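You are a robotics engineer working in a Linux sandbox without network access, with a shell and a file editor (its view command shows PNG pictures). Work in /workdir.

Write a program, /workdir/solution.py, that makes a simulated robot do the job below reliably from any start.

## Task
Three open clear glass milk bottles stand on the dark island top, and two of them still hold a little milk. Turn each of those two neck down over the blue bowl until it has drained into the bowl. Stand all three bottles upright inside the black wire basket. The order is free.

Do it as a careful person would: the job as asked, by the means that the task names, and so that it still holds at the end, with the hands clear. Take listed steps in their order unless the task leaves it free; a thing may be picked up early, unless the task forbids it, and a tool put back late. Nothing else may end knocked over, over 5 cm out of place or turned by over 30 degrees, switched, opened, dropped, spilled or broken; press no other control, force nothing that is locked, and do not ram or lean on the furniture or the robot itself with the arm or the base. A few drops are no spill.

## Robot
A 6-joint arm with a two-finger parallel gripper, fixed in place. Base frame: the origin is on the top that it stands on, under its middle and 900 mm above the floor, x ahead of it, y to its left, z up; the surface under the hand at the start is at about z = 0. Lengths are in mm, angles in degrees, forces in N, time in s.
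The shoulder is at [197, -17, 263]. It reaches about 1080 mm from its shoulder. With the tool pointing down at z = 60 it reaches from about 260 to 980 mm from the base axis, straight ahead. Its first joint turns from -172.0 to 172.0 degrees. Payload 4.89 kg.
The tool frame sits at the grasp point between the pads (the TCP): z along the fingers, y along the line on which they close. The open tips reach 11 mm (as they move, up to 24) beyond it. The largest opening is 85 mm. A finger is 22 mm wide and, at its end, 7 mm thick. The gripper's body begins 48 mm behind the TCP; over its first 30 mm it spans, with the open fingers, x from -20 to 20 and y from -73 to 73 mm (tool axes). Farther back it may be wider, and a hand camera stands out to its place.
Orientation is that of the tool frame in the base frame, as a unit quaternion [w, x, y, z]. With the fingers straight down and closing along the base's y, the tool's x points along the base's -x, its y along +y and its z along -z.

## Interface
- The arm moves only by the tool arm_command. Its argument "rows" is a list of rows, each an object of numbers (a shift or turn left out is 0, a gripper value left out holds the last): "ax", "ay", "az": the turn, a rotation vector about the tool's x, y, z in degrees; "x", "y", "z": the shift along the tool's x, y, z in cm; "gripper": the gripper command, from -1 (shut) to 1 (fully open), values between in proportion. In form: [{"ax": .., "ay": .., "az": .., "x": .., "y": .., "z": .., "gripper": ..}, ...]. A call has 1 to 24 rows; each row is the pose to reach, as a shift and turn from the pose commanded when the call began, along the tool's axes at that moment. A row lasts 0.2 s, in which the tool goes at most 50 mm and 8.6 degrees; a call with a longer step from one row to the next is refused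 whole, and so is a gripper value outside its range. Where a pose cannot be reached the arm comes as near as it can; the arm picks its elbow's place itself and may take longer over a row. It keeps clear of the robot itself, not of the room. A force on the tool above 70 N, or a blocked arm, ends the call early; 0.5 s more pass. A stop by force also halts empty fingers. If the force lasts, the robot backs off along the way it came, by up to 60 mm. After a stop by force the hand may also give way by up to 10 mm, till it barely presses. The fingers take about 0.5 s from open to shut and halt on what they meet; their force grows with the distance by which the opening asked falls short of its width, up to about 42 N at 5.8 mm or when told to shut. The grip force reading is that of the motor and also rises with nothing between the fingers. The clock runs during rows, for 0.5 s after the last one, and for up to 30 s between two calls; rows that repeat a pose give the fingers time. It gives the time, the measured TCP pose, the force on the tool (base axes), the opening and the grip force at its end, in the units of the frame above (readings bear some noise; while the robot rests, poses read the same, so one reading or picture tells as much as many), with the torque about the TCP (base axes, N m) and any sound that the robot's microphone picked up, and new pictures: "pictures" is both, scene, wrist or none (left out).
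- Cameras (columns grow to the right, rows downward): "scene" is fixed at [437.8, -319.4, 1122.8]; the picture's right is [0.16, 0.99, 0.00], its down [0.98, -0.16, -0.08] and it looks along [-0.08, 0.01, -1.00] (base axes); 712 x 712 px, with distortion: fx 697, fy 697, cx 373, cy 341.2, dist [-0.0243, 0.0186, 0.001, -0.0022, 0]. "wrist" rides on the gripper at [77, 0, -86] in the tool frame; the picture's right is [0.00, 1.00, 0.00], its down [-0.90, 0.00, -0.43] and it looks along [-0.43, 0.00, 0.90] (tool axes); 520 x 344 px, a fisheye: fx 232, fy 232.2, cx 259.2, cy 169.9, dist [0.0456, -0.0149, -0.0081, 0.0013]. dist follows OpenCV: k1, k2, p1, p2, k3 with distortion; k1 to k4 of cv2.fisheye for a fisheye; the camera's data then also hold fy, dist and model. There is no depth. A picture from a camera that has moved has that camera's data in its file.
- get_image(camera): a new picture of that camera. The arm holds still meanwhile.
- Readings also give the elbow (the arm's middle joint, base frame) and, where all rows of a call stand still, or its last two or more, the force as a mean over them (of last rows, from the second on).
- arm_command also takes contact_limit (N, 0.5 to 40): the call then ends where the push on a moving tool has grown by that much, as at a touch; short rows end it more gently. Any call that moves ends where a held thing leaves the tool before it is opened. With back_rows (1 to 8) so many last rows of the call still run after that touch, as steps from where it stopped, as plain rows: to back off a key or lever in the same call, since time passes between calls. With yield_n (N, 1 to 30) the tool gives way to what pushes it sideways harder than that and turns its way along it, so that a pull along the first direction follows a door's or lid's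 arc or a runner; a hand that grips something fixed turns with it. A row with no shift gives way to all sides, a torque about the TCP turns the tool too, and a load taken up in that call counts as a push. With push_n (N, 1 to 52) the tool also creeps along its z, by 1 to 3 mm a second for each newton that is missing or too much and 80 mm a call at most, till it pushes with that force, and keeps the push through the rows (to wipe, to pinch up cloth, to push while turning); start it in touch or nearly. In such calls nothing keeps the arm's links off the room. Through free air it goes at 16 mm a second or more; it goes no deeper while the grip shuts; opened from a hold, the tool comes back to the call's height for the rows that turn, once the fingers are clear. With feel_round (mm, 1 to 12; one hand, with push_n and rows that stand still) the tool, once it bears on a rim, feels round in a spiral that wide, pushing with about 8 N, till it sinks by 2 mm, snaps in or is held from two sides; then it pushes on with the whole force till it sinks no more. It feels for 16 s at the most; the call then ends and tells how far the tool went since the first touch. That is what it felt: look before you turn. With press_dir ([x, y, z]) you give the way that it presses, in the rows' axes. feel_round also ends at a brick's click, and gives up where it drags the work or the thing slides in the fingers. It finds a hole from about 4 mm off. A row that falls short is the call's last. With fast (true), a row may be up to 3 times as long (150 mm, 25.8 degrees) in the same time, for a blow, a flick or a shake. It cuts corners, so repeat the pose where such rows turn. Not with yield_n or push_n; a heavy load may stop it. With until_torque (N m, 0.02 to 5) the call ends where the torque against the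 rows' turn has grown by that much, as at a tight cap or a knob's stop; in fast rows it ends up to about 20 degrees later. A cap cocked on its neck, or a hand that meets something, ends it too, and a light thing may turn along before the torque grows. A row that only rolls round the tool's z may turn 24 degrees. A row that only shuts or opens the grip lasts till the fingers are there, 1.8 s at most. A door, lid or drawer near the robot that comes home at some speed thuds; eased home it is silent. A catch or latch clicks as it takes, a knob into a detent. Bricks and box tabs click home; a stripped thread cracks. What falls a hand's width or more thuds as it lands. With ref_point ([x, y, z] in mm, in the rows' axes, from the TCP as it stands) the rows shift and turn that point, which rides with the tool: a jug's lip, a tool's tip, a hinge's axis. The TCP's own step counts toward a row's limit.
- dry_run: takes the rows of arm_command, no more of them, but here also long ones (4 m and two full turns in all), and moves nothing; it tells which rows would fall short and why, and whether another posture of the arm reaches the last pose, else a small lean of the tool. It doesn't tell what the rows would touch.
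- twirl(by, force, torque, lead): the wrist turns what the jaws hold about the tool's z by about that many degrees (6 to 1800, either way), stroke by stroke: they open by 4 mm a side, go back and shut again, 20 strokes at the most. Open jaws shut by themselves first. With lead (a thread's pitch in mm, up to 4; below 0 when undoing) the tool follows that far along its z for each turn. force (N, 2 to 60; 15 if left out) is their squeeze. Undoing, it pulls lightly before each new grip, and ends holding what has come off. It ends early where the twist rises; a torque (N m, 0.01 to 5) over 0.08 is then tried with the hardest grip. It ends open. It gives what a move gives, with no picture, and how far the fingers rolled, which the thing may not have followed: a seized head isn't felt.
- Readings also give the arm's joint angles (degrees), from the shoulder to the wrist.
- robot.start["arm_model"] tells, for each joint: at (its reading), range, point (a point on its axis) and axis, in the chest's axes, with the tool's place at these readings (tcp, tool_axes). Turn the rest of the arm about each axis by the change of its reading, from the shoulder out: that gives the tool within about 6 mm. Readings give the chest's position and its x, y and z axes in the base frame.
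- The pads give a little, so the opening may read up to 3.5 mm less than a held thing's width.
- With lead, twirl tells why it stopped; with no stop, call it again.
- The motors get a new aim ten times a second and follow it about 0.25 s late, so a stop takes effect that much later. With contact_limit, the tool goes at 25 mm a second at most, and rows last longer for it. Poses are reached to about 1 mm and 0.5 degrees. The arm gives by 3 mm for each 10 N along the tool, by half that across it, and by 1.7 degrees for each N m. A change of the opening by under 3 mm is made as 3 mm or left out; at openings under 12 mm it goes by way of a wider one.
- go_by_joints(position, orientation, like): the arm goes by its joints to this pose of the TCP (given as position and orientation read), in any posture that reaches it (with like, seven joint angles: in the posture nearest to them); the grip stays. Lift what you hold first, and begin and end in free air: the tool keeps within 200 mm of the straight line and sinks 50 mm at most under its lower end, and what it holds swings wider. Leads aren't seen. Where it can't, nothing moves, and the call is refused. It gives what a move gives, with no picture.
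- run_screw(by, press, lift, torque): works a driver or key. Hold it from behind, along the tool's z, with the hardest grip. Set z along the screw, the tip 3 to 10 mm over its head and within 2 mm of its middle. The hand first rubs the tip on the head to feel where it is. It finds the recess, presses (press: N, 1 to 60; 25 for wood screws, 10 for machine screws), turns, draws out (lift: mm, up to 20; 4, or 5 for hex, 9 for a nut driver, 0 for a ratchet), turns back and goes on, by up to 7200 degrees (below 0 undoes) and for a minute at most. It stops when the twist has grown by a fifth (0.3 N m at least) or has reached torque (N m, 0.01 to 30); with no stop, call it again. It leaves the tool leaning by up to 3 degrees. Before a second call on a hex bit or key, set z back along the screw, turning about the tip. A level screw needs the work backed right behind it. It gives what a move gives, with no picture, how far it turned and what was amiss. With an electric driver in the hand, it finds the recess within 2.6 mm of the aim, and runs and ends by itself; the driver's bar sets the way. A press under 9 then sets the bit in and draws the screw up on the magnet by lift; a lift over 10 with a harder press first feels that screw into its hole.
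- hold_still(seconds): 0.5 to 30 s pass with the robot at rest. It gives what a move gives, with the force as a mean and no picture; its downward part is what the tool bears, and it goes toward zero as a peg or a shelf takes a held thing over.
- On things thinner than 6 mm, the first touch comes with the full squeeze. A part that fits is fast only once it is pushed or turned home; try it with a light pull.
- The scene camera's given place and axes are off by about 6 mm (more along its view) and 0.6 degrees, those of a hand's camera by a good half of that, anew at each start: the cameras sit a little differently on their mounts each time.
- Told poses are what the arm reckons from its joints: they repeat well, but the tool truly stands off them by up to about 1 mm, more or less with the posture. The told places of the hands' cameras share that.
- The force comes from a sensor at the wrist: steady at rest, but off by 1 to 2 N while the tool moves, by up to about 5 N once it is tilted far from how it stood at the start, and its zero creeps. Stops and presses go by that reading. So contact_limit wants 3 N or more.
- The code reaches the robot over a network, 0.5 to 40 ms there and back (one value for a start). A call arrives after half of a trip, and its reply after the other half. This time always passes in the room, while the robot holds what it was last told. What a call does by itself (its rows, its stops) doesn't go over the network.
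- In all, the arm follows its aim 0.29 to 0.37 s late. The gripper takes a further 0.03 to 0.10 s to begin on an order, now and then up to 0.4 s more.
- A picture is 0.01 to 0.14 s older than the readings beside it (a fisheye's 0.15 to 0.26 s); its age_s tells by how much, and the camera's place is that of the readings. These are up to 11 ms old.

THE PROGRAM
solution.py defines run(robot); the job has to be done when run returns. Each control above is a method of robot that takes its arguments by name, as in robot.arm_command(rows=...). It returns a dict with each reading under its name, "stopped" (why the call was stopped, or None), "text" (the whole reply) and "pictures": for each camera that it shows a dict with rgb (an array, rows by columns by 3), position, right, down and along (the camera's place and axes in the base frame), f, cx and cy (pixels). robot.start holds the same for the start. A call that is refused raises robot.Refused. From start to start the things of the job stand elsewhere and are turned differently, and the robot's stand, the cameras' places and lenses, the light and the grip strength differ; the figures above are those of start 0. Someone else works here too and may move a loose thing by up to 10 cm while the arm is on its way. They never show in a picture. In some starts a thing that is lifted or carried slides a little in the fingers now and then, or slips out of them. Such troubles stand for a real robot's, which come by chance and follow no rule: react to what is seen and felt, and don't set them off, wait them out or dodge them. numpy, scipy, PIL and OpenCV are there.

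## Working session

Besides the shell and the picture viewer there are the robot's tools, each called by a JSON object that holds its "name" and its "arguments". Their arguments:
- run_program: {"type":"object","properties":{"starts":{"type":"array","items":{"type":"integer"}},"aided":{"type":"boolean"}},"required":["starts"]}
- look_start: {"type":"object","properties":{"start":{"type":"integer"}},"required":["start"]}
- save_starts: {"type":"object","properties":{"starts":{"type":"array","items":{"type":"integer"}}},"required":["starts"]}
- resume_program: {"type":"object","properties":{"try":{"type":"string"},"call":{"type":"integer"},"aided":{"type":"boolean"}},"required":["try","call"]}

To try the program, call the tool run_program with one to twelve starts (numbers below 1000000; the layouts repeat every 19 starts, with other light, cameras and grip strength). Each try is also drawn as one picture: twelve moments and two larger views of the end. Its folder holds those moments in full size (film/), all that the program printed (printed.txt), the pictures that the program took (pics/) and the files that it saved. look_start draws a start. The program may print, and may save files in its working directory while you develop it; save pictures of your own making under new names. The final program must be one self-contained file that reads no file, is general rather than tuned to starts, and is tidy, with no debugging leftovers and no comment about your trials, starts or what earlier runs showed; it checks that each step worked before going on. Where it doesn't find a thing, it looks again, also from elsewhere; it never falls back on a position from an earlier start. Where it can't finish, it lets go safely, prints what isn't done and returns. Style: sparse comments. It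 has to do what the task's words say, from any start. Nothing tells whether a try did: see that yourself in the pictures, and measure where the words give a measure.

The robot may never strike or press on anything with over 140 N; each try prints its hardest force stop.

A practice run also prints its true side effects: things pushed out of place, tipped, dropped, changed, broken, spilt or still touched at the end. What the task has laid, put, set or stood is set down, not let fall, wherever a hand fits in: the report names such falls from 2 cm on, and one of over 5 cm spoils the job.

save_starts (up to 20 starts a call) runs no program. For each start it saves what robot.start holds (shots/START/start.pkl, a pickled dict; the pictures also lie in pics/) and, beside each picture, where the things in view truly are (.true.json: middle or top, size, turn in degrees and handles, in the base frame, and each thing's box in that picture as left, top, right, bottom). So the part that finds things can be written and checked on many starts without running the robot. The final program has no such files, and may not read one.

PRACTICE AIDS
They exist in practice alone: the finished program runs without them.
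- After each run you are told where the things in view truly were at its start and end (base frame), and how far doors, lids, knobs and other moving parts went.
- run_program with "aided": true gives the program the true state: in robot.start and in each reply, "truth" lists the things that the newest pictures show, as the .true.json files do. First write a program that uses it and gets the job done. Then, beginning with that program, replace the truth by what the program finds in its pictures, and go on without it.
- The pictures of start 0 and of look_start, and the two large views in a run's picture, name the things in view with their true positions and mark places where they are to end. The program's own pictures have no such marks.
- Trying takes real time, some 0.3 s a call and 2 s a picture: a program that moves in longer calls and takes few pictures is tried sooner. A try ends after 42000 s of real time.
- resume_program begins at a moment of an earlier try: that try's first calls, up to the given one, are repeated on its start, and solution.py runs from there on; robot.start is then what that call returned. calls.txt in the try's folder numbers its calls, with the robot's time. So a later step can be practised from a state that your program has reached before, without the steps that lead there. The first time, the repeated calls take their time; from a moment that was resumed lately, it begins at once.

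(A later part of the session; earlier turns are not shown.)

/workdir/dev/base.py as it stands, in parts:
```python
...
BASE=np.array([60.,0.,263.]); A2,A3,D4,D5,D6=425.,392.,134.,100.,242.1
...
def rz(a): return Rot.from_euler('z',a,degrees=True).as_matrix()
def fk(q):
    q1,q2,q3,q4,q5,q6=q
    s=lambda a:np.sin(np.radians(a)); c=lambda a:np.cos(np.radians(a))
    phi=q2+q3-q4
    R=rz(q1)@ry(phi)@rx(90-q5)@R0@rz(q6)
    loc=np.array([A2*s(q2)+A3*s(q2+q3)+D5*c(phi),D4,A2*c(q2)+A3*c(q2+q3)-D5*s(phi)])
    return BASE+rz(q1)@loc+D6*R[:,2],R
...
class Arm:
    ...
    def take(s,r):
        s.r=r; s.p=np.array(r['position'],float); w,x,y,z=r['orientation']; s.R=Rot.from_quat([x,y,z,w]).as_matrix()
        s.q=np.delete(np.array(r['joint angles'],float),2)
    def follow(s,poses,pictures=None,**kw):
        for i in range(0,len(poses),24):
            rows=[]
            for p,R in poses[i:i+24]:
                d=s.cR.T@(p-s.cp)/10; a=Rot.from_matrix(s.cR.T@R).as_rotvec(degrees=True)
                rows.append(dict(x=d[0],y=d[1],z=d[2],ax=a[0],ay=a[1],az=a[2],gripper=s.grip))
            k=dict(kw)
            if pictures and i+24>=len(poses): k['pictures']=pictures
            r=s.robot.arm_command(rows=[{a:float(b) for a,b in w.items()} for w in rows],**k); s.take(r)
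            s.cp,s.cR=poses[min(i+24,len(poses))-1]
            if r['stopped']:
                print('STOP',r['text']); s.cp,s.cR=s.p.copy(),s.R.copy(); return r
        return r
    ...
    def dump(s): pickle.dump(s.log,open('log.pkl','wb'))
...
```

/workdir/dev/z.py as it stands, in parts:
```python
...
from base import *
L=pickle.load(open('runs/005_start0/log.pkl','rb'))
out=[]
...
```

{"name": "run_program", "arguments": {"starts": [0,1,4,8,14,16], "aided": true}}

```text
start 0: the program ran to its end; ended at 65 s after 30 calls; force stops 0; side effects: none; picture: runs/006_start0/film.png
truly, at the start (base frame, mm): capped milk bottle middle [383.0, -194.0, 95.0], turned -90.0 degrees; soup bowl middle [390.0, -35.0, 30.0], turned 106.0 degrees; wire basket top [325.0, -610.0, 4.0], turned -180.0 degrees; capped milk bottle middle [470.0, -300.0, 95.0], turned -180.0 degrees; capped milk bottle middle [541.0, -160.0, 95.0], turned 82.0 degrees; dish cloth middle [248.0, -372.0, 1.0], its own corners [[350.0, -260.0, 3.0], [142.0, -269.0, 1.0], [150.0, -478.0, 1.0], [358.0, -469.0, 2.0]], 100% lying open; wire basket middle [325.0, -610.0, 52.0], turned -180.0 degrees
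truly, at the end (base frame, mm): capped milk bottle middle [383.0, -194.0, 95.0], turned -90.0 degrees; soup bowl middle [390.0, -35.0, 30.0], turned 106.0 degrees; wire basket top [325.0, -610.0, 4.0], turned -180.0 degrees; capped milk bottle middle [470.0, -300.0, 95.0], turned -180.0 degrees; capped milk bottle middle [541.0, -160.0, 95.0], turned 82.0 degrees; breakfast cup middle [634.0, -294.0, 33.0], turned 160.0 degrees; jar lid middle [660.0, -30.0, 99.0], turned -180.0 degrees; preserve jar middle [540.0, -450.0, 46.0], turned -110.0 degrees; breakfast cup middle [643.0, -424.0, 33.0], turned -165.0 degrees; empty jar middle [660.0, -30.0, 52.0], turned -180.0 degrees
truly, parts that move: pepper mill top turns from 0 (shut) to 360 (open) degrees: -0 at the start, -0 to -0 on the way, -0 at the end

start 1: the program ran to its end; ended at 65 s after 30 calls; force stops 0; side effects: none; picture: runs/006_start1/film.png
truly, at the start (base frame, mm): capped milk bottle middle [270.0, 184.0, 95.0], turned 141.0 degrees; soup bowl middle [205.0, 347.0, 30.0], turned -135.0 degrees; wire basket top [575.0, -248.0, 4.0], turned -141.0 degrees; capped milk bottle middle [498.0, 139.0, 95.0], turned 42.0 degrees; capped milk bottle middle [454.0, 274.0, 95.0], turned 48.0 degrees; jar lid middle [452.0, 481.0, 99.0], turned -135.0 degrees; batter bowl middle [290.0, 559.0, 46.0], turned -135.0 degrees; egg middle [64.0, 393.0, 36.0], turned -131.0 degrees; milk jug middle [97.0, 208.0, 60.0], turned -55.0 degrees; egg middle [30.0, 354.0, 36.0], turned -131.0 degrees; empty jar middle [452.0, 481.0, 52.0], turned -135.0 degrees; egg middle [25.0, 428.0, 36.0], turned -131.0 degrees; egg middle [-9.0, 388.0, 36.0], turned -131.0 degrees; small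 egg rack middle [11.0, 371.0, 18.0], turned -131.0 degrees
truly, at the end (base frame, mm): capped milk bottle middle [270.0, 184.0, 95.0], turned 141.0 degrees; soup bowl middle [205.0, 347.0, 30.0], turned -135.0 degrees; wire basket top [575.0, -248.0, 4.0], turned -141.0 degrees; capped milk bottle middle [498.0, 139.0, 95.0], turned 42.0 degrees; capped milk bottle middle [454.0, 274.0, 95.0], turned 48.0 degrees; breakfast cup middle [621.0, 276.0, 33.0], turned -155.0 degrees; jar lid middle [452.0, 481.0, 99.0], turned -135.0 degrees; preserve jar middle [665.0, 99.0, 46.0], turned -65.0 degrees; breakfast cup middle [720.0, 190.0, 33.0], turned -120.0 degrees; empty jar middle [452.0, 481.0, 52.0], turned -135.0 degrees
truly, parts that move: pepper mill top turns from 0 (shut) to 360 (open) degrees: -0 at the start, -0 to -0 on the way, -0 at the end

start 4: the program ran to its end; ended at 67 s after 30 calls; force stops 0; side effects: none; picture: runs/006_start4/film.png
truly, at the start (base frame, mm): capped milk bottle middle [568.0, -66.0, 95.0], turned -90.0 degrees; soup bowl middle [416.0, -195.0, 30.0], turned 61.0 degrees; wire basket top [325.0, -660.0, 4.0], turned -180.0 degrees; capped milk bottle middle [427.0, -400.0, 95.0], turned -177.0 degrees; capped milk bottle middle [591.0, -181.0, 95.0], turned -180.0 degrees; jar lid middle [660.0, -80.0, 99.0], turned -180.0 degrees; empty jar middle [660.0, -80.0, 52.0], turned -180.0 degrees; batter bowl middle [600.0, 90.0, 46.0], turned -180.0 degrees
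truly, at the end (base frame, mm): capped milk bottle middle [568.0, -66.0, 95.0], turned -90.0 degrees; soup bowl middle [416.0, -195.0, 30.0], turned 61.0 degrees; wire basket top [325.0, -660.0, 4.0], turned -180.0 degrees; capped milk bottle middle [427.0, -400.0, 95.0], turned -177.0 degrees; capped milk bottle middle [591.0, -181.0, 95.0], turned -180.0 degrees; jar lid middle [660.0, -80.0, 99.0], turned -180.0 degrees; breakfast cup middle [634.0, -344.0, 33.0], turned 160.0 degrees; empty jar middle [660.0, -80.0, 52.0], turned -180.0 degrees; breakfast cup middle [643.0, -474.0, 33.0], turned -165.0 degrees; preserve jar middle [540.0, -500.0, 46.0], turned -110.0 degrees
truly, parts that move: pepper mill top turns from 0 (shut) to 360 (open) degrees: -0 at the start, -0 to -0 on the way, -0 at the end

start 8: the program ran to its end; ended at 69 s after 30 calls; force stops 0; side effects: none; picture: runs/006_start8/film.png
truly, at the start (base frame, mm): capped milk bottle middle [558.0, -136.0, 95.0], turned 97.0 degrees; soup bowl middle [390.0, 50.0, 30.0], turned -180.0 degrees; wire basket top [447.0, -659.0, 4.0], turned -177.0 degrees; capped milk bottle middle [403.0, -385.0, 95.0], turned -3.0 degrees; capped milk bottle middle [527.0, -39.0, 95.0], turned 0.0 degrees; dish cloth middle [248.0, -372.0, 1.0], its own corners [[350.0, -260.0, 3.0], [142.0, -269.0, 1.0], [150.0, -478.0, 1.0], [358.0, -469.0, 2.0]], 100% lying open
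truly, at the end (base frame, mm): capped milk bottle middle [558.0, -136.0, 95.0], turned 97.0 degrees; soup bowl middle [390.0, 50.0, 30.0], turned -180.0 degrees; wire basket top [447.0, -659.0, 4.0], turned -177.0 degrees; capped milk bottle middle [403.0, -385.0, 95.0], turned -3.0 degrees; capped milk bottle middle [527.0, -39.0, 95.0], turned 0.0 degrees; jar lid middle [660.0, -30.0, 99.0], turned -180.0 degrees; empty jar middle [660.0, -30.0, 52.0], turned -180.0 degrees; breakfast cup middle [634.0, -294.0, 33.0], turned 160.0 degrees; batter bowl middle [600.0, 140.0, 46.0], turned -180.0 degrees; breakfast cup middle [643.0, -424.0, 33.0], turned -165.0 degrees; preserve jar middle [540.0, -450.0, 46.0], turned -110.0 degrees
truly, parts that move: pepper mill top turns from 0 (shut) to 360 (open) degrees: -0 at the start, -0 to -0 on the way, -0 at the end; hob front right knob turns from 0 (shut) to 160 (open) degrees: 0 at the start, 0 to 0 on the way, 0 at the end

start 14: the program ran to its end; ended at 65 s after 30 calls; force stops 0; side effects: none; picture: runs/006_start14/film.png
truly, at the start (base frame, mm): capped milk bottle middle [316.0, -98.0, 95.0], turned 2.0 degrees; soup bowl middle [396.0, 61.0, 30.0], turned 82.0 degrees; wire basket top [325.0, -560.0, 4.0], turned -180.0 degrees; capped milk bottle middle [416.0, -112.0, 95.0], turned -1.0 degrees; capped milk bottle middle [691.0, -103.0, 95.0], turned -178.0 degrees; jar lid middle [660.0, 20.0, 99.0], turned -180.0 degrees; empty jar middle [660.0, 20.0, 52.0], turned -180.0 degrees; breakfast cup middle [634.0, -244.0, 33.0], turned 160.0 degrees
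truly, at the end (base frame, mm): capped milk bottle middle [316.0, -98.0, 95.0], turned 2.0 degrees; soup bowl middle [396.0, 61.0, 30.0], turned 82.0 degrees; wire basket top [325.0, -560.0, 4.0], turned -180.0 degrees; capped milk bottle middle [416.0, -112.0, 95.0], turned -1.0 degrees; capped milk bottle middle [691.0, -103.0, 95.0], turned -178.0 degrees; breakfast cup middle [634.0, -244.0, 33.0], turned 160.0 degrees; jar lid middle [660.0, 20.0, 99.0], turned -180.0 degrees; breakfast cup middle [643.0, -374.0, 33.0], turned -165.0 degrees; empty jar middle [660.0, 20.0, 52.0], turned -180.0 degrees; preserve jar middle [540.0, -400.0, 46.0], turned -110.0 degrees
truly, parts that move: pepper mill top turns from 0 (shut) to 360 (open) degrees: -0 at the start, -0 to -0 on the way, -0 at the end

start 16: the program ran to its end; ended at 72 s after 30 calls; force stops 0; side effects: none; picture: runs/006_start16/film.png
truly, at the start (base frame, mm): capped milk bottle middle [441.0, -78.0, 95.0], turned 46.0 degrees; soup bowl middle [400.0, 136.0, 30.0], turned -45.0 degrees; wire basket top [802.0, -343.0, 4.0], turned -135.0 degrees; capped milk bottle middle [710.0, -56.0, 95.0], turned 136.0 degrees; capped milk bottle middle [703.0, 236.0, 95.0], turned -128.0 degrees; dish cloth middle [580.0, -229.0, 1.0], its own corners [[573.0, -78.0, 3.0], [432.0, -231.0, 1.0], [586.0, -373.0, 1.0], [726.0, -220.0, 2.0]], 100% lying open
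truly, at the end (base frame, mm): capped milk bottle middle [441.0, -78.0, 95.0], turned 46.0 degrees; soup bowl middle [400.0, 136.0, 30.0], turned -45.0 degrees; capped milk bottle middle [710.0, -56.0, 95.0], turned 136.0 degrees; capped milk bottle middle [703.0, 236.0, 95.0], turned -128.0 degrees; jar lid middle [629.0, 304.0, 99.0], turned -135.0 degrees; breakfast cup middle [798.0, 99.0, 33.0], turned -155.0 degrees; empty jar middle [629.0, 304.0, 52.0], turned -135.0 degrees; breakfast cup middle [897.0, 14.0, 33.0], turned -120.0 degrees; preserve jar middle [841.0, -78.0, 46.0], turned -65.0 degrees
truly, parts that move: pepper mill top turns from 0 (shut) to 360 (open) degrees: -0 at the start, -0 to -0 on the way, -0 at the end
```

```bash
cd /workdir; cat > dev/vis.py <<'E'
import pickle, time
import numpy as np, cv2
from scipy.spatial.transform import Rotation as Rot
from scipy.optimize import least_squares
from base import *

def blur(a,s): return cv2.GaussianBlur(a,(0,0),s)
def arm_spheres(q):
    q1,q2,q3,q4,q5,q6=q
    s=lambda a:np.sin(np.radians(a)); c=lambda a:np.cos(np.radians(a))
    phi=q2+q3-q4
    e=A2*np.array([s(q2),0,c(q2)]); w=e+A3*np.array([s(q2+q3),0,c(q2+q3)]); Y=np.array([0,1.,0]); d=np.array([c(phi),0,-s(phi)])
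    segs=[(0*Y,170*Y,70),(138*Y,e+138*Y,60),(e+170*Y,e-20*Y,70),(e+7*Y,w+7*Y,50),(w-15*Y,w+134*Y,55),(w+134*Y-20*d,w+134*Y+120*d,55)]
    S=[np.r_[BASE+rz(q1)@(a+(b-a)*t),r] for a,b,r in segs for t in np.linspace(0,1,2+int(np.linalg.norm(b-a)/35))]
    p,R=fk(q)
    S+=[np.r_[p+R[:,2]*z,r] for z,r in ((-240,55),(-200,50),(-160,50),(-100,100),(-40,80))]
    return np.array(S)
class View:
    def __init__(s,pic,q):
        s.pic=pic; s.fish=pic['model']=='fisheye'; s.q=q
        s.C0=np.array(pic['position'],float); s.R0=Rot.from_matrix(np.stack([pic['right'],pic['down'],pic['along']],1)).as_matrix()
        s.C,s.R=s.C0,s.R0
        s.rgb=pic['rgb'].astype(np.float32)
        h,w=s.rgb.shape[:2]; m=np.zeros((h,w),np.uint8); m[3:-3,3:-3]=1
        if s.fish:
            v,u=np.mgrid[:h,:w]; m[np.hypot(u-pic['cx'],v-pic['cy'])>250]=0
            for sg in (-1,1):
                poly=np.array([(78,198),(78,260),(95,305),(0,310),(0,350),(260,350),(260,270),(160,250),(115,198)])*[sg,1]+[260,0]
                cv2.fillPoly(m,[poly.astype(np.int32)],0)
        else:
            for x in arm_spheres(q):
                z=(x[:3]-s.C)@s.R[:,2]
                if z>x[3]:
                    uv=s.project(x[:3]); cv2.circle(m,tuple(int(a) for a in uv),int(pic['f']*(x[3]+12)/z*1.1),0,-1)
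        s.mask=m.astype(np.float32)
    def project(s,P):
        return project(dict(s.pic,position=s.C,right=s.R[:,0],down=s.R[:,1],along=s.R[:,2]),P)
    def ortho(s,G):
        uv=s.project(G).astype(np.float32)
        d=G-s.C
        ok=(cv2.remap(s.mask,uv[...,0],uv[...,1],cv2.INTER_LINEAR)>.99)&(-d[...,2]>.5*np.linalg.norm(d,axis=-1))
        return cv2.remap(s.rgb,uv[...,0],uv[...,1],cv2.INTER_CUBIC,borderMode=cv2.BORDER_REPLICATE),ok
def grid(x0,x1,y0,y1,res,z=0.):
    X,Y=np.meshgrid(np.arange(x0,x1,res),np.arange(y0,y1,res),indexing='ij')
    return np.stack([X,Y,np.full_like(X,z,dtype=float)],-1).astype(float)
def band(im,res):
    g=im@np.float32([.5,.4,.1])
    return blur(g,2/res)-blur(g,7/res)
def matches(a,oka,b,okb,G,res,reach,half=16,step=20):
    out=[]; n=int(reach/res); k=np.ones((2*half+1,)*2,np.uint8)
    good=cv2.erode((oka&okb).astype(np.uint8),k)
    for i in range(half+n,a.shape[0]-half-n-1,step):
        for j in range(half+n,a.shape[1]-half-n-1,step):
            if not good[i,j]: continue
            t=b[i-half:i+half+1,j-half:j+half+1]
            if t.std()>12: continue
            c=cv2.matchTemplate(a[i-half-n:i+half+n+1,j-half-n:j+half+n+1],t,cv2.TM_CCOEFF_NORMED)
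            _,top,_,(v,u)=cv2.minMaxLoc(c)
            if top<.65 or min(u,v)==0 or max(u,v)==2*n: continue
            du=(c[u+1,v]-c[u-1,v])/(2*(2*top-c[u+1,v]-c[u-1,v])+1e-9); dv=(c[u,v+1]-c[u,v-1])/(2*(2*top-c[u,v+1]-c[u,v-1])+1e-9)
            if min(2*top-c[u+1,v]-c[u-1,v],2*top-c[u,v+1]-c[u,v-1])<.06: continue
            out.append((G[i,j]+res*np.array([u-n+du,v-n+dv,0]),G[i,j]))
    return np.array(out).reshape(-1,2,3)
def moved(C,R,x): return C+R@x[:3],R@Rot.from_rotvec(x[3:],degrees=True).as_matrix()
def ground(C,R,rays):
    d=rays@R.T; return (C+d*(-C[2]/d[:,2:]))[:,:2]
def calibrate(scene,views,G,res):
    x=np.zeros(12+6*len(views))
    prior=np.r_[[8,8,12,.8,.8,.8],[4,4,4,.5,.5,.5],np.tile([.7,.7,.7,.1,.1,.1],len(views))]
    for reach in (36,8):
        im,ok=scene.ortho(G); a=band(im,res); M=[]
        for v in views:
            im,okv=v.ortho(G); m=matches(a,ok,band(im,res),okv,G,res,reach)
            M.append(((m[:,0]-scene.C)@scene.R,(m[:,1]-v.C)@v.R))
        def put(x):
            scene.C,scene.R=moved(scene.C0,scene.R0,x[:6])
            for i,v in enumerate(views): v.C,v.R=moved(v.C0,v.R0,x[6:12]+x[12+6*i:18+6*i])
        def f(x):
            put(x)
            return np.concatenate([(ground(scene.C,scene.R,a)-ground(v.C,v.R,b)).ravel() for v,(a,b) in zip(views,M)]+[x/prior])
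        x=least_squares(f,x,loss='soft_l1',x_scale=prior,max_nfev=15).x
        r=f(x)[:-len(x)]
    return x,[len(m[0]) for m in M],np.median(np.abs(r))
def load(d):
    L=pickle.load(open(d+'/log.pkl','rb'))
    Q=lambda l:np.delete(l['joint angles'],2)
    S=[View(l['pictures']['scene'],Q(l)) for l in L if 'scene' in l['pictures']]
    scene=S[0]; w=sum(s.mask for s in S)
    scene.rgb=sum(s.rgb*s.mask[...,None] for s in S)/np.maximum(w,1)[...,None]; scene.mask=(w>0).astype(np.float32)
    W=[(l['tag'],View(l['pictures']['wrist'],Q(l))) for l in L[1:]]
    return scene,W,L
if __name__=='__main__':
    import sys,glob
    for d in sorted(glob.glob('../runs/006*')):
        scene,W,L=load(d); t=time.time()
        G=grid(0,1050,-900,700,2.)
        x,n,r=calibrate(scene,[v for tg,v in W if tg=='survey'],G,2.)
        print(d,x[:12].round(2),n,round(r,2),x[12:].reshape(-1,6).std(0).round(2),round(time.time()-t,1))
E
cd dev; python3 vis.py
```

```text
../runs/006_start0 [-8.68  1.68 -4.08 -0.73 -0.03 -0.32 -1.2   3.02  1.96  0.37  0.03  0.48] [34, 12, 25, 56, 126, 80, 127, 85, 97] 0.15 [1.52 0.77 0.37 0.11 0.12 0.09] 2.3
../runs/006_start1 [ 8.68  3.41  8.14  0.34 -0.39  0.56  1.42 -1.16 -4.78  0.22  0.06  0.03] [35, 27, 35, 38, 36, 39, 45, 31, 31] 0.25 [0.81 1.2  0.32 0.06 0.18 0.13] 2.3
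../runs/006_start14 [ 0.46  2.32  0.04  0.59  0.16 -0.48 -1.95  3.34  6.09 -0.11 -0.09  0.37] [49, 24, 44, 81, 115, 109, 119, 80, 125] 0.11 [0.34 0.53 0.23 0.09 0.13 0.04] 2.1
../runs/006_start16 [-5.15 -5.48  2.24 -0.02  0.31  0.41 -0.87 -0.24 -3.58 -0.08  0.24 -0.16] [40, 32, 83, 110, 58, 90, 87, 74, 64] 0.15 [1.   0.64 0.41 0.06 0.13 0.09] 2.4
../runs/006_start4 [ 0.42 -3.98  2.85 -0.13  0.93  0.31 -0.04  1.28 -1.43 -0.19 -0.29 -0.01] [38, 14, 32, 69, 123, 44, 94, 83, 76] 0.13 [0.62 0.41 0.37 0.09 0.12 0.07] 2.4
../runs/006_start8 [-1.83 -9.13  0.08  0.17 -0.12  0.36 -1.24  3.42 -5.62  0.06 -0.14  0.34] [37, 6, 25, 85, 125, 88, 110, 96, 93] 0.08 [0.7  0.56 0.21 0.1  0.1  0.06] 1.9
```

```bash
cd /workdir/dev; cat >> vis.py <<'E'
E
cat > prep.py <<'E'
from vis import *
import glob,os
def register(v,scene,x0,res=2.):
    G=grid(v.C[0]-400,v.C[0]+400,v.C[1]-400,v.C[1]+400,res)
    im,ok=scene.ortho(G); a=band(im,res); prior=np.array([1.2,1.2,1.2,.2,.2,.2])
    v.C,v.R=moved(v.C0,v.R0,x0)
    im,okv=v.ortho(G); m=matches(a,ok,band(im,res),okv,G,res,10,step=14)
    rays=(m[:,1]-v.C)@v.R
    f=lambda x:np.r_[2*(ground(*moved(v.C0,v.R0,x0+x),rays)-m[:,0,:2]).ravel(),x/prior]
    x=least_squares(f,np.zeros(6),loss='soft_l1',x_scale=prior,max_nfev=10).x
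    v.C,v.R=moved(v.C0,v.R0,x0+x); return x,len(m)
if __name__=='__main__':
  for d in sorted(glob.glob('../runs/006*')):
    scene,W,L=load(d)
    x,n,r=calibrate(scene,[v for tg,v in W if tg=='survey'],grid(0,1050,-900,700,2.),2.)
    for tg,v in W:
        if tg!='survey': register(v,scene,x[6:12])
    T=[t for l in L for t in l['truth']]
    truth=dict(bottles=np.array([t['centre'][:2] for t in L[0]['truth'] if 'bottle' in t['name']]),bowl=[t['centre'][:2] for t in T if t['name']=='soup bowl'][0],basket=[t['top'][:2]+[t['yaw']] for t in T if t['name']=='wire basket' and 'top' in t][0])
    pickle.dump((scene,W,truth),open('c_'+os.path.basename(d)+'.pkl','wb'))
E
python3 prep.py; cat > z.py <<'E'
from vis import *
scene,W,truth=pickle.load(open('c_006_start0.pkl','rb'))
res=1.5; G=grid(300,750,-400,50,res)
V=[scene]+[v for t,v in W if t in('survey',)][3:7]+[v for t,v in W if t in ('near2','pre2')]
O=[v.ortho(G) for v in V]
rows=[]
lin=lambda a:(np.clip(a,0,255)/255)**2.2
ref=lin(O[0][0])@np.float32([.5,.4,.1])
bp=lambda g:blur(g,2.5/res)-blur(g,7/res)
Bs=np.array([np.where(ok,bp(lin(im)@np.float32([.5,.4,.1])),np.nan) for im,ok in O])
tiles=[];t2=[]
for (im,ok),B in zip(O,Bs):
    a=(255*(np.clip(im,0,255)/255)**.7*ok[...,None]).astype(np.uint8)[...,::-1].copy()
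    for b in truth['bottles']: cv2.circle(a,(int((b[1]+400)/res),int((b[0]-300)/res)),2,(0,255,0),-1)
    tiles.append(a)
    B=np.nan_to_num(B); T=np.nanmedian(Bs,0); T=np.nan_to_num(T)
    e=np.median(blur(T*T,5/res))
    g=blur(B*T,5/res)/(blur(T*T,5/res)+.3*e)
    t2.append(cv2.cvtColor(np.clip(g/np.median(g[ok])*170,0,255).astype(np.uint8),cv2.COLOR_GRAY2BGR))
z=[tiles[0]*0]*2
cv2.imwrite('a.png',np.vstack([np.hstack(tiles[:5]),np.hstack(t2[:5]),np.hstack((tiles[5:]+z)[:5]),np.hstack((t2[5:]+z)[:5])]))
E
python3 z.py 2>&1 | grep -v Warn
```

```text
(no output)
```

View /workdir/dev/a.png

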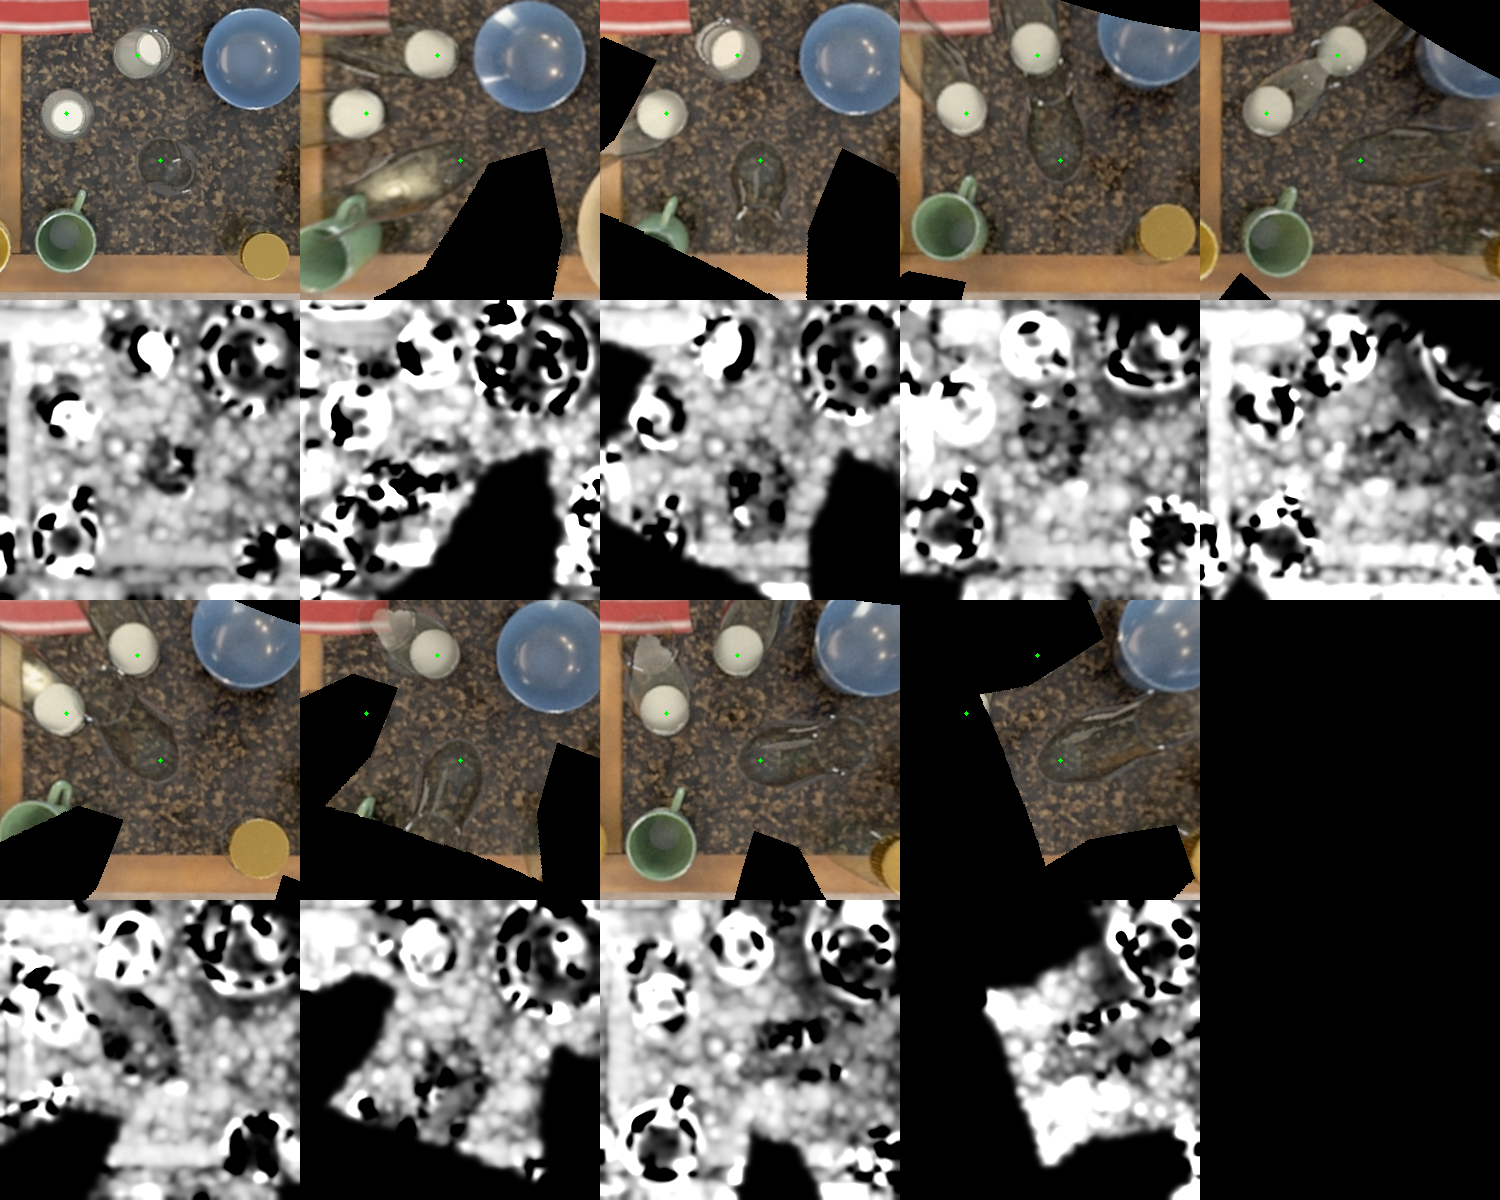

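```bash
cd /workdir/dev; cat > z.py <<'E'
from vis import *
scene,W,truth=pickle.load(open('c_006_start0.pkl','rb'))
res=1.5; G=grid(300,750,-400,50,res)
V=[scene]+[v for t,v in W if t in('survey',)][4:6]+[v for t,v in W if t in ('near2','pre2')][2:]
O=[v.ortho(G) for v in V]
lin=lambda a:(np.clip(a,0,255)/255)**2.2
rows=[[],[],[]]
gray=lambda a:cv2.cvtColor(np.clip(a,0,255).astype(np.uint8),cv2.COLOR_GRAY2BGR)
ref=O[0][0]
for (im,ok) in O:
    L=lin(im)
    c=blur(im[...,0]-im[...,1],1.); 
    rows[0].append(gray((c-np.median(c[ok]))*12+128))
    # colour map to the scene picture
    dark=ok&(ref.max(-1)<140)&(im.max(-1)<160)
    A=np.concatenate([blur(ref,1.2),np.ones_like(ref[...,:1])],-1); b=blur(im,.7)
    w=dark.copy()
    for k in range(3):
        M=np.linalg.lstsq(A[w],b[w],rcond=None)[0]; e=b-A@M; w=dark&(np.abs(e).max(-1)<12)
    rows[1].append(np.clip(e[...,::-1]*5+128,0,255).astype(np.uint8))
    rows[2].append(gray(blur(e[...,0]-e[...,1],1)*15+128))
cv2.imwrite('a.png',np.vstack([np.hstack(r) for r in rows]))
E
python3 z.py 2>&1 | grep -v Warn
```

```text
(no output)
```

View /workdir/dev/a.png

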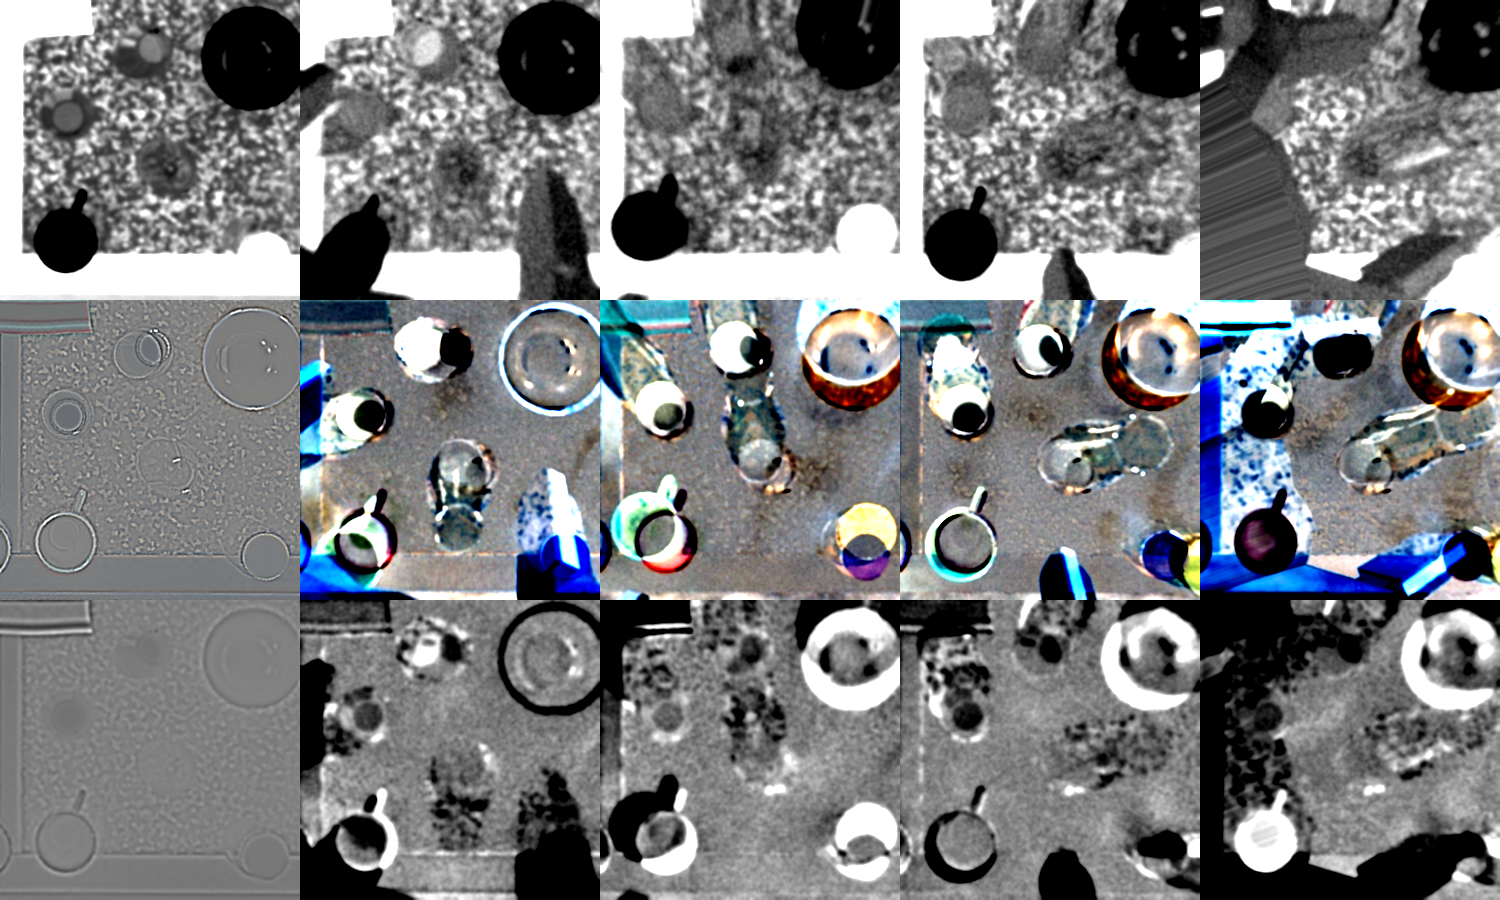

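```bash
cd /workdir/dev; cat > det.py <<'E'
from vis import *
import glob
RES=1.5
X0,X1,Y0,Y1=0,1080,-960,720
G=grid(X0,X1,Y0,Y1,RES)
def sample(m,P,o):
    P=np.asarray(P); sh=P.shape[:-1]; P=P.reshape(-1,sh[-1],2) if len(sh)>1 else P.reshape(1,-1,2)
    r=cv2.remap(m,((P[...,1]-o[1])/RES).astype(np.float32),((P[...,0]-o[0])/RES).astype(np.float32),cv2.INTER_LINEAR)
    return r.reshape(sh+m.shape[2:])
def compare(v,scene,span=560):
    g=grid(v.C[0]-span,v.C[0]+span,v.C[1]-span,v.C[1]+span,RES); v.o=g[0,0,:2]
    im,ok=v.ortho(g); ref,oks=scene.ortho(g); ok&=oks
    im=blur(im,.7)
    far=(((g-v.C)**2).sum(-1)/v.C[2]**2-1).astype(np.float32)[...,None]
    b=[blur(ref,s) for s in (.9,1.8,3.2)]
    d=[(b[0]-b[1])[...,1:2],(b[1]-b[2])[...,1:2]]
    A=np.concatenate([b[1],np.ones_like(far),far,far*b[1][...,1:2]]+d+[far*x for x in d],-1)
    dark=ok&(ref.max(-1)<150)&(im.max(-1)<170)
    a,y=A[::3,::3][dark[::3,::3]],im[::3,::3][dark[::3,::3]]
    w=np.ones(len(a),bool)
    for k in range(5):
        M=np.linalg.lstsq(a[w],y[w],rcond=None)[0]; r=np.abs(y-a@M).max(-1); w=r<1.5*np.median(r)
    pred=A@M.astype(np.float32); e=im-pred
    gx,gy=cv2.Sobel(e,-1,0,1,scale=1/8),cv2.Sobel(e,-1,1,0,scale=1/8)
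    xx,yy,xy=(gx*gx).sum(-1),(gy*gy).sum(-1),(gx*gy).sum(-1)
    noise=np.percentile((xx+yy)[dark],40)
    ok=cv2.erode(ok.astype(np.uint8),np.ones((5,5)))>0
    v.edge=np.stack([xx-yy,2*xy],-1)/(xx+yy+8*noise)[...,None]*ok[...,None]; v.edge=v.edge.astype(np.float32)
    v.ok=ok.astype(np.float32); v.e=e; v.im=im; v.pred=pred; v.noise=noise
def drop(v,P,z): return v.C[:2]+(P-v.C[:2])*(v.C[2]/(v.C[2]-z))
PROFILE=np.array([(0,35),(4,37),(105,37),(157,22),(190,22)],float)
def outline(v,xy):
    # ground points and normals of a bottle's outline
    d=xy-v.C[:2]; D=np.linalg.norm(d,axis=-1,keepdims=True)+1e-6; u=d/D; t=u[...,::-1]*[-1,1]
    P=[];N=[];Wt=[]
    for z in np.arange(8,186,9.):
        r=np.interp(z,*PROFILE.T); dr=np.interp(z+.5,*PROFILE.T)-np.interp(z-.5,*PROFILE.T)
        c=-(r+dr*(v.C[2]-z))/D; good=np.abs(c)<.95; c=np.clip(c,-1,1); s=np.sqrt(1-c*c)
        for sg in (-1,1):
            n=c*u+sg*s*t; P.append(drop(v,xy+r*n,z)); N.append(n); Wt.append(good[...,0]*np.minimum(1,s*D/(v.C[2]-z)/.7)[...,0])
    for a in np.radians(np.arange(0,360,15.)):
        n=np.broadcast_to([np.cos(a),np.sin(a)],xy.shape); P.append(drop(v,xy+22*n,190)); N.append(n); Wt.append(np.ones(xy.shape[:-1]))
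    return np.stack(P,-2),np.stack(N,-2),np.stack(Wt,-1)
def along(v,P,N):
    e=sample(v.edge,P,v.o)
    return e[...,0]*(N[...,0]**2-N[...,1]**2)+e[...,1]*2*N[...,0]*N[...,1],sample(v.ok,P,v.o)
def bottle_score(views,xy):
    S=0;Wt=20
    for v in views:
        P,N,w=outline(v,xy); s,ok=along(v,P,N); S=S+(s*w).sum(-1); Wt=Wt+(w*ok).sum(-1)
    return S/Wt
def refine(views,xy,reach=9):
    for r,st in ((reach,1.5),(1.5,.5)):
        c=(xy+np.mgrid[-r:r+.01:st,-r:r+.01:st].reshape(2,-1).T); s=bottle_score(views,c); xy=c[s.argmax()]
    return xy,s.max()
def sweep_edges(views,z,g):
    E=sum(sample(v.edge,drop(v,g,z),v.o) for v in views); n=sum(sample(v.ok,drop(v,g,z),v.o) for v in views)
    return E/(n+1)[...,None]
def ring_kernel(a,b,yaw):
    t=np.linspace(0,2*np.pi,1500,endpoint=False); R=rz(yaw)[:2,:2]
    P=np.c_[a*np.cos(t),b*np.sin(t)]@R.T; N=np.c_[b*np.cos(t),a*np.sin(t)]@R.T; th=2*np.arctan2(N[:,1],N[:,0])
    h=int(max(a,b)/RES)+3; K=np.zeros((2*h+1,2*h+1,2),np.float32); ij=np.round(P/RES).astype(int)+h
    np.add.at(K,(ij[:,0],ij[:,1]),np.c_[np.cos(th),np.sin(th)]/len(t)); return blur(K,.7)
def correlate(E,K): return sum(cv2.filter2D(E[...,i],-1,K[...,i],borderType=cv2.BORDER_CONSTANT) for i in (0,1))
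def peaks(m,n,r):
    m=m.copy(); out=[]
    for k in range(n):
        i,j=np.unravel_index(m.argmax(),m.shape); out.append((G[i,j,:2],m[i,j])); cv2.circle(m,(int(j),int(i)),int(r/RES),-9,-1)
    return out
if __name__=='__main__':
  for f in sorted(glob.glob('c_*.pkl')):
    scene,W,truth=pickle.load(open(f,'rb')); t=time.time()
    for tg,v in W: compare(v,scene)
    S=[v for tg,v in W if tg=='survey']; t1=time.time()
    m=correlate(sweep_edges(S,190,G[...,:2]),ring_kernel(22,22,0))
    C=[refine(S,p,6)+(s,) for p,s in peaks(m,25,25)]; C.sort(key=lambda c:-c[1])
    print(f,round(t1-t,1),round(time.time()-t1,1),round(np.median([v.noise for v in S]),2))
    for xy,s,s0 in C[:5]:
        d=xy-truth['bottles']; k=np.linalg.norm(d,axis=1).argmin()
        if np.linalg.norm(d[k])<10:
            o=[]
            for tg in ('near','pre'):
                vs=[v for g,v in W if g==f'{tg}{k}']
                if vs: p,sc=refine(vs,xy); o+=[tg,(p-truth['bottles'][k]).round(1),round(sc,2)]
            print('  ',k,d[k].round(1),round(s,2),round(s0,2),*o)
        else: print('   x',xy.round(),round(s,2),round(s0,2))
E
python3 det.py
```

```text
c_006_start0.pkl 7.6 1.3 6.09
   x [389. 308.] 0.25 0.18
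   x [272. 248.] 0.25 0.16
   x [245. 253.] 0.2 0.19
   x [ 512. -436.] 0.15 0.17
   x [ 516. -507.] 0.15 0.23
c_006_start1.pkl 7.3 1.1 4.59
   x [ 776. -292.] 0.24 0.26
   x [728.  67.] 0.21 0.2
   x [130. 260.] 0.19 0.21
   x [646. 305.] 0.19 0.23
   x [672. 112.] 0.19 0.21
c_006_start14.pkl 6.9 1.1 5.4
   1 [0.5 0.5] 0.38 0.21 near [1.5 0.5] 0.27 pre [0.5 2. ] 0.24
   0 [0.5 0. ] 0.32 0.16 near [0.5 1.5] 0.24 pre [-2. -5.] 0.26
   x [ 622. -396.] 0.23 0.19
   x [302.  70.] 0.18 0.18
   x [ 501. -407.] 0.14 0.24
c_006_start16.pkl 8.2 1.0 5.38
   x [802. -10.] 0.23 0.24
   x [712. 224.] 0.22 0.17
   x [774.  28.] 0.19 0.17
   x [698. 248.] 0.18 0.21
   x [308.  70.] 0.16 0.19
c_006_start4.pkl 8.0 1.0 3.74
   x [ 634. -166.] 0.23 0.27
   x [ 516. -525.] 0.21 0.29
   x [ 548. -482.] 0.16 0.18
   x [ 428. -180.] 0.15 0.28
   x [668. -18.] 0.15 0.28
c_006_start8.pkl 6.5 1.1 9.73
   x [286.  87.] 0.2 0.17
   x [ 548. -445.] 0.19 0.15
   x [ 520. -514.] 0.15 0.2
   x [290. -25.] 0.13 0.18
   x [674.  16.] 0.13 0.19
```

```bash
cd /workdir/dev; cat > z.py <<'E'
from det import *
rows=[]
for f in ('c_006_start0.pkl','c_006_start16.pkl','c_006_start8.pkl'):
    scene,W,truth=pickle.load(open(f,'rb'))
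    for tg,v in W: compare(v,scene)
    S=[v for tg,v in W if tg=='survey']
    for k,b in enumerate(truth['bottles']):
        o=[]
        for tg in ('survey',f'near{k}',f'pre{k}'):
            vs=[v for g,v in W if g==tg]
            if vs: p,sc=refine(vs,b); o+=[tg,(p-b).round(1),round(sc,2)]
        print(f,*o)
    b=truth['bottles'][2 if '8' not in f else 2]
    vs=sorted(S,key=lambda v:np.linalg.norm(v.C[:2]-b))[1:3]+[v for g,v in W if g in('near2','pre2')][-2:]
    row=[]
    for v in vs:
        c=drop(v,b,120); g=grid(c[0]-125,c[0]+125,c[1]-125,c[1]+125,2/3)[:375,:375]
        a=np.clip(sample(v.e,g[...,:2],v.o)[...,::-1]*4+128,0,255).astype(np.uint8).copy()
        P,N,w=outline(v,b[None])
        for p,ww in zip(P[0],w[0]):
            if ww>0: cv2.circle(a,tuple(int(round(x)) for x in ((p-g[0,0,:2])*1.5)[::-1]),1,(0,0,255),-1)
        row.append(a)
    rows.append(np.hstack(row))
cv2.imwrite('a.png',np.vstack(rows))
E
python3 z.py 2>&1 | grep -v Warn
```

```text
c_006_start0.pkl survey [ 0. -1.] 0.28 near0 [ 2.5 -1.5] 0.19 pre0 [3. 6.] 0.2
c_006_start0.pkl survey [-0.5 -3.5] 0.28 near1 [-1. -3.] 0.28 pre1 [-3.5  1.5] 0.24
c_006_start0.pkl survey [ 0.5 -3. ] 0.28 near2 [ 3.  -2.5] 0.22 pre2 [ 0.  -1.5] 0.19
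c_006_start16.pkl survey [ 0.  -2.5] 0.27 near0 [ 0.5 -2. ] 0.21 pre0 [ 3.5 -6. ] 0.2
c_006_start16.pkl survey [ 1.5 -3. ] 0.31 near1 [ 0.5 -3. ] 0.23 pre1 [ 7.5 -9.5] 0.17
c_006_start16.pkl survey [2. 0.] 0.44 near2 [ 0. -1.] 0.27 pre2 [ 2.5 -2.5] 0.21
c_006_start8.pkl survey [ 2.5 -0.5] 0.3 near0 [ 6. -3.] 0.24 pre0 [ 4.5 -3. ] 0.19
c_006_start8.pkl survey [ 1.  -1.5] 0.29 near1 [ 1.  -1.5] 0.29 pre1 [0.5 5. ] 0.17
c_006_start8.pkl survey [ 4.  -1.5] 0.27 near2 [ 1.5 -0.5] 0.23 pre2 [-2.  4.] 0.16
```

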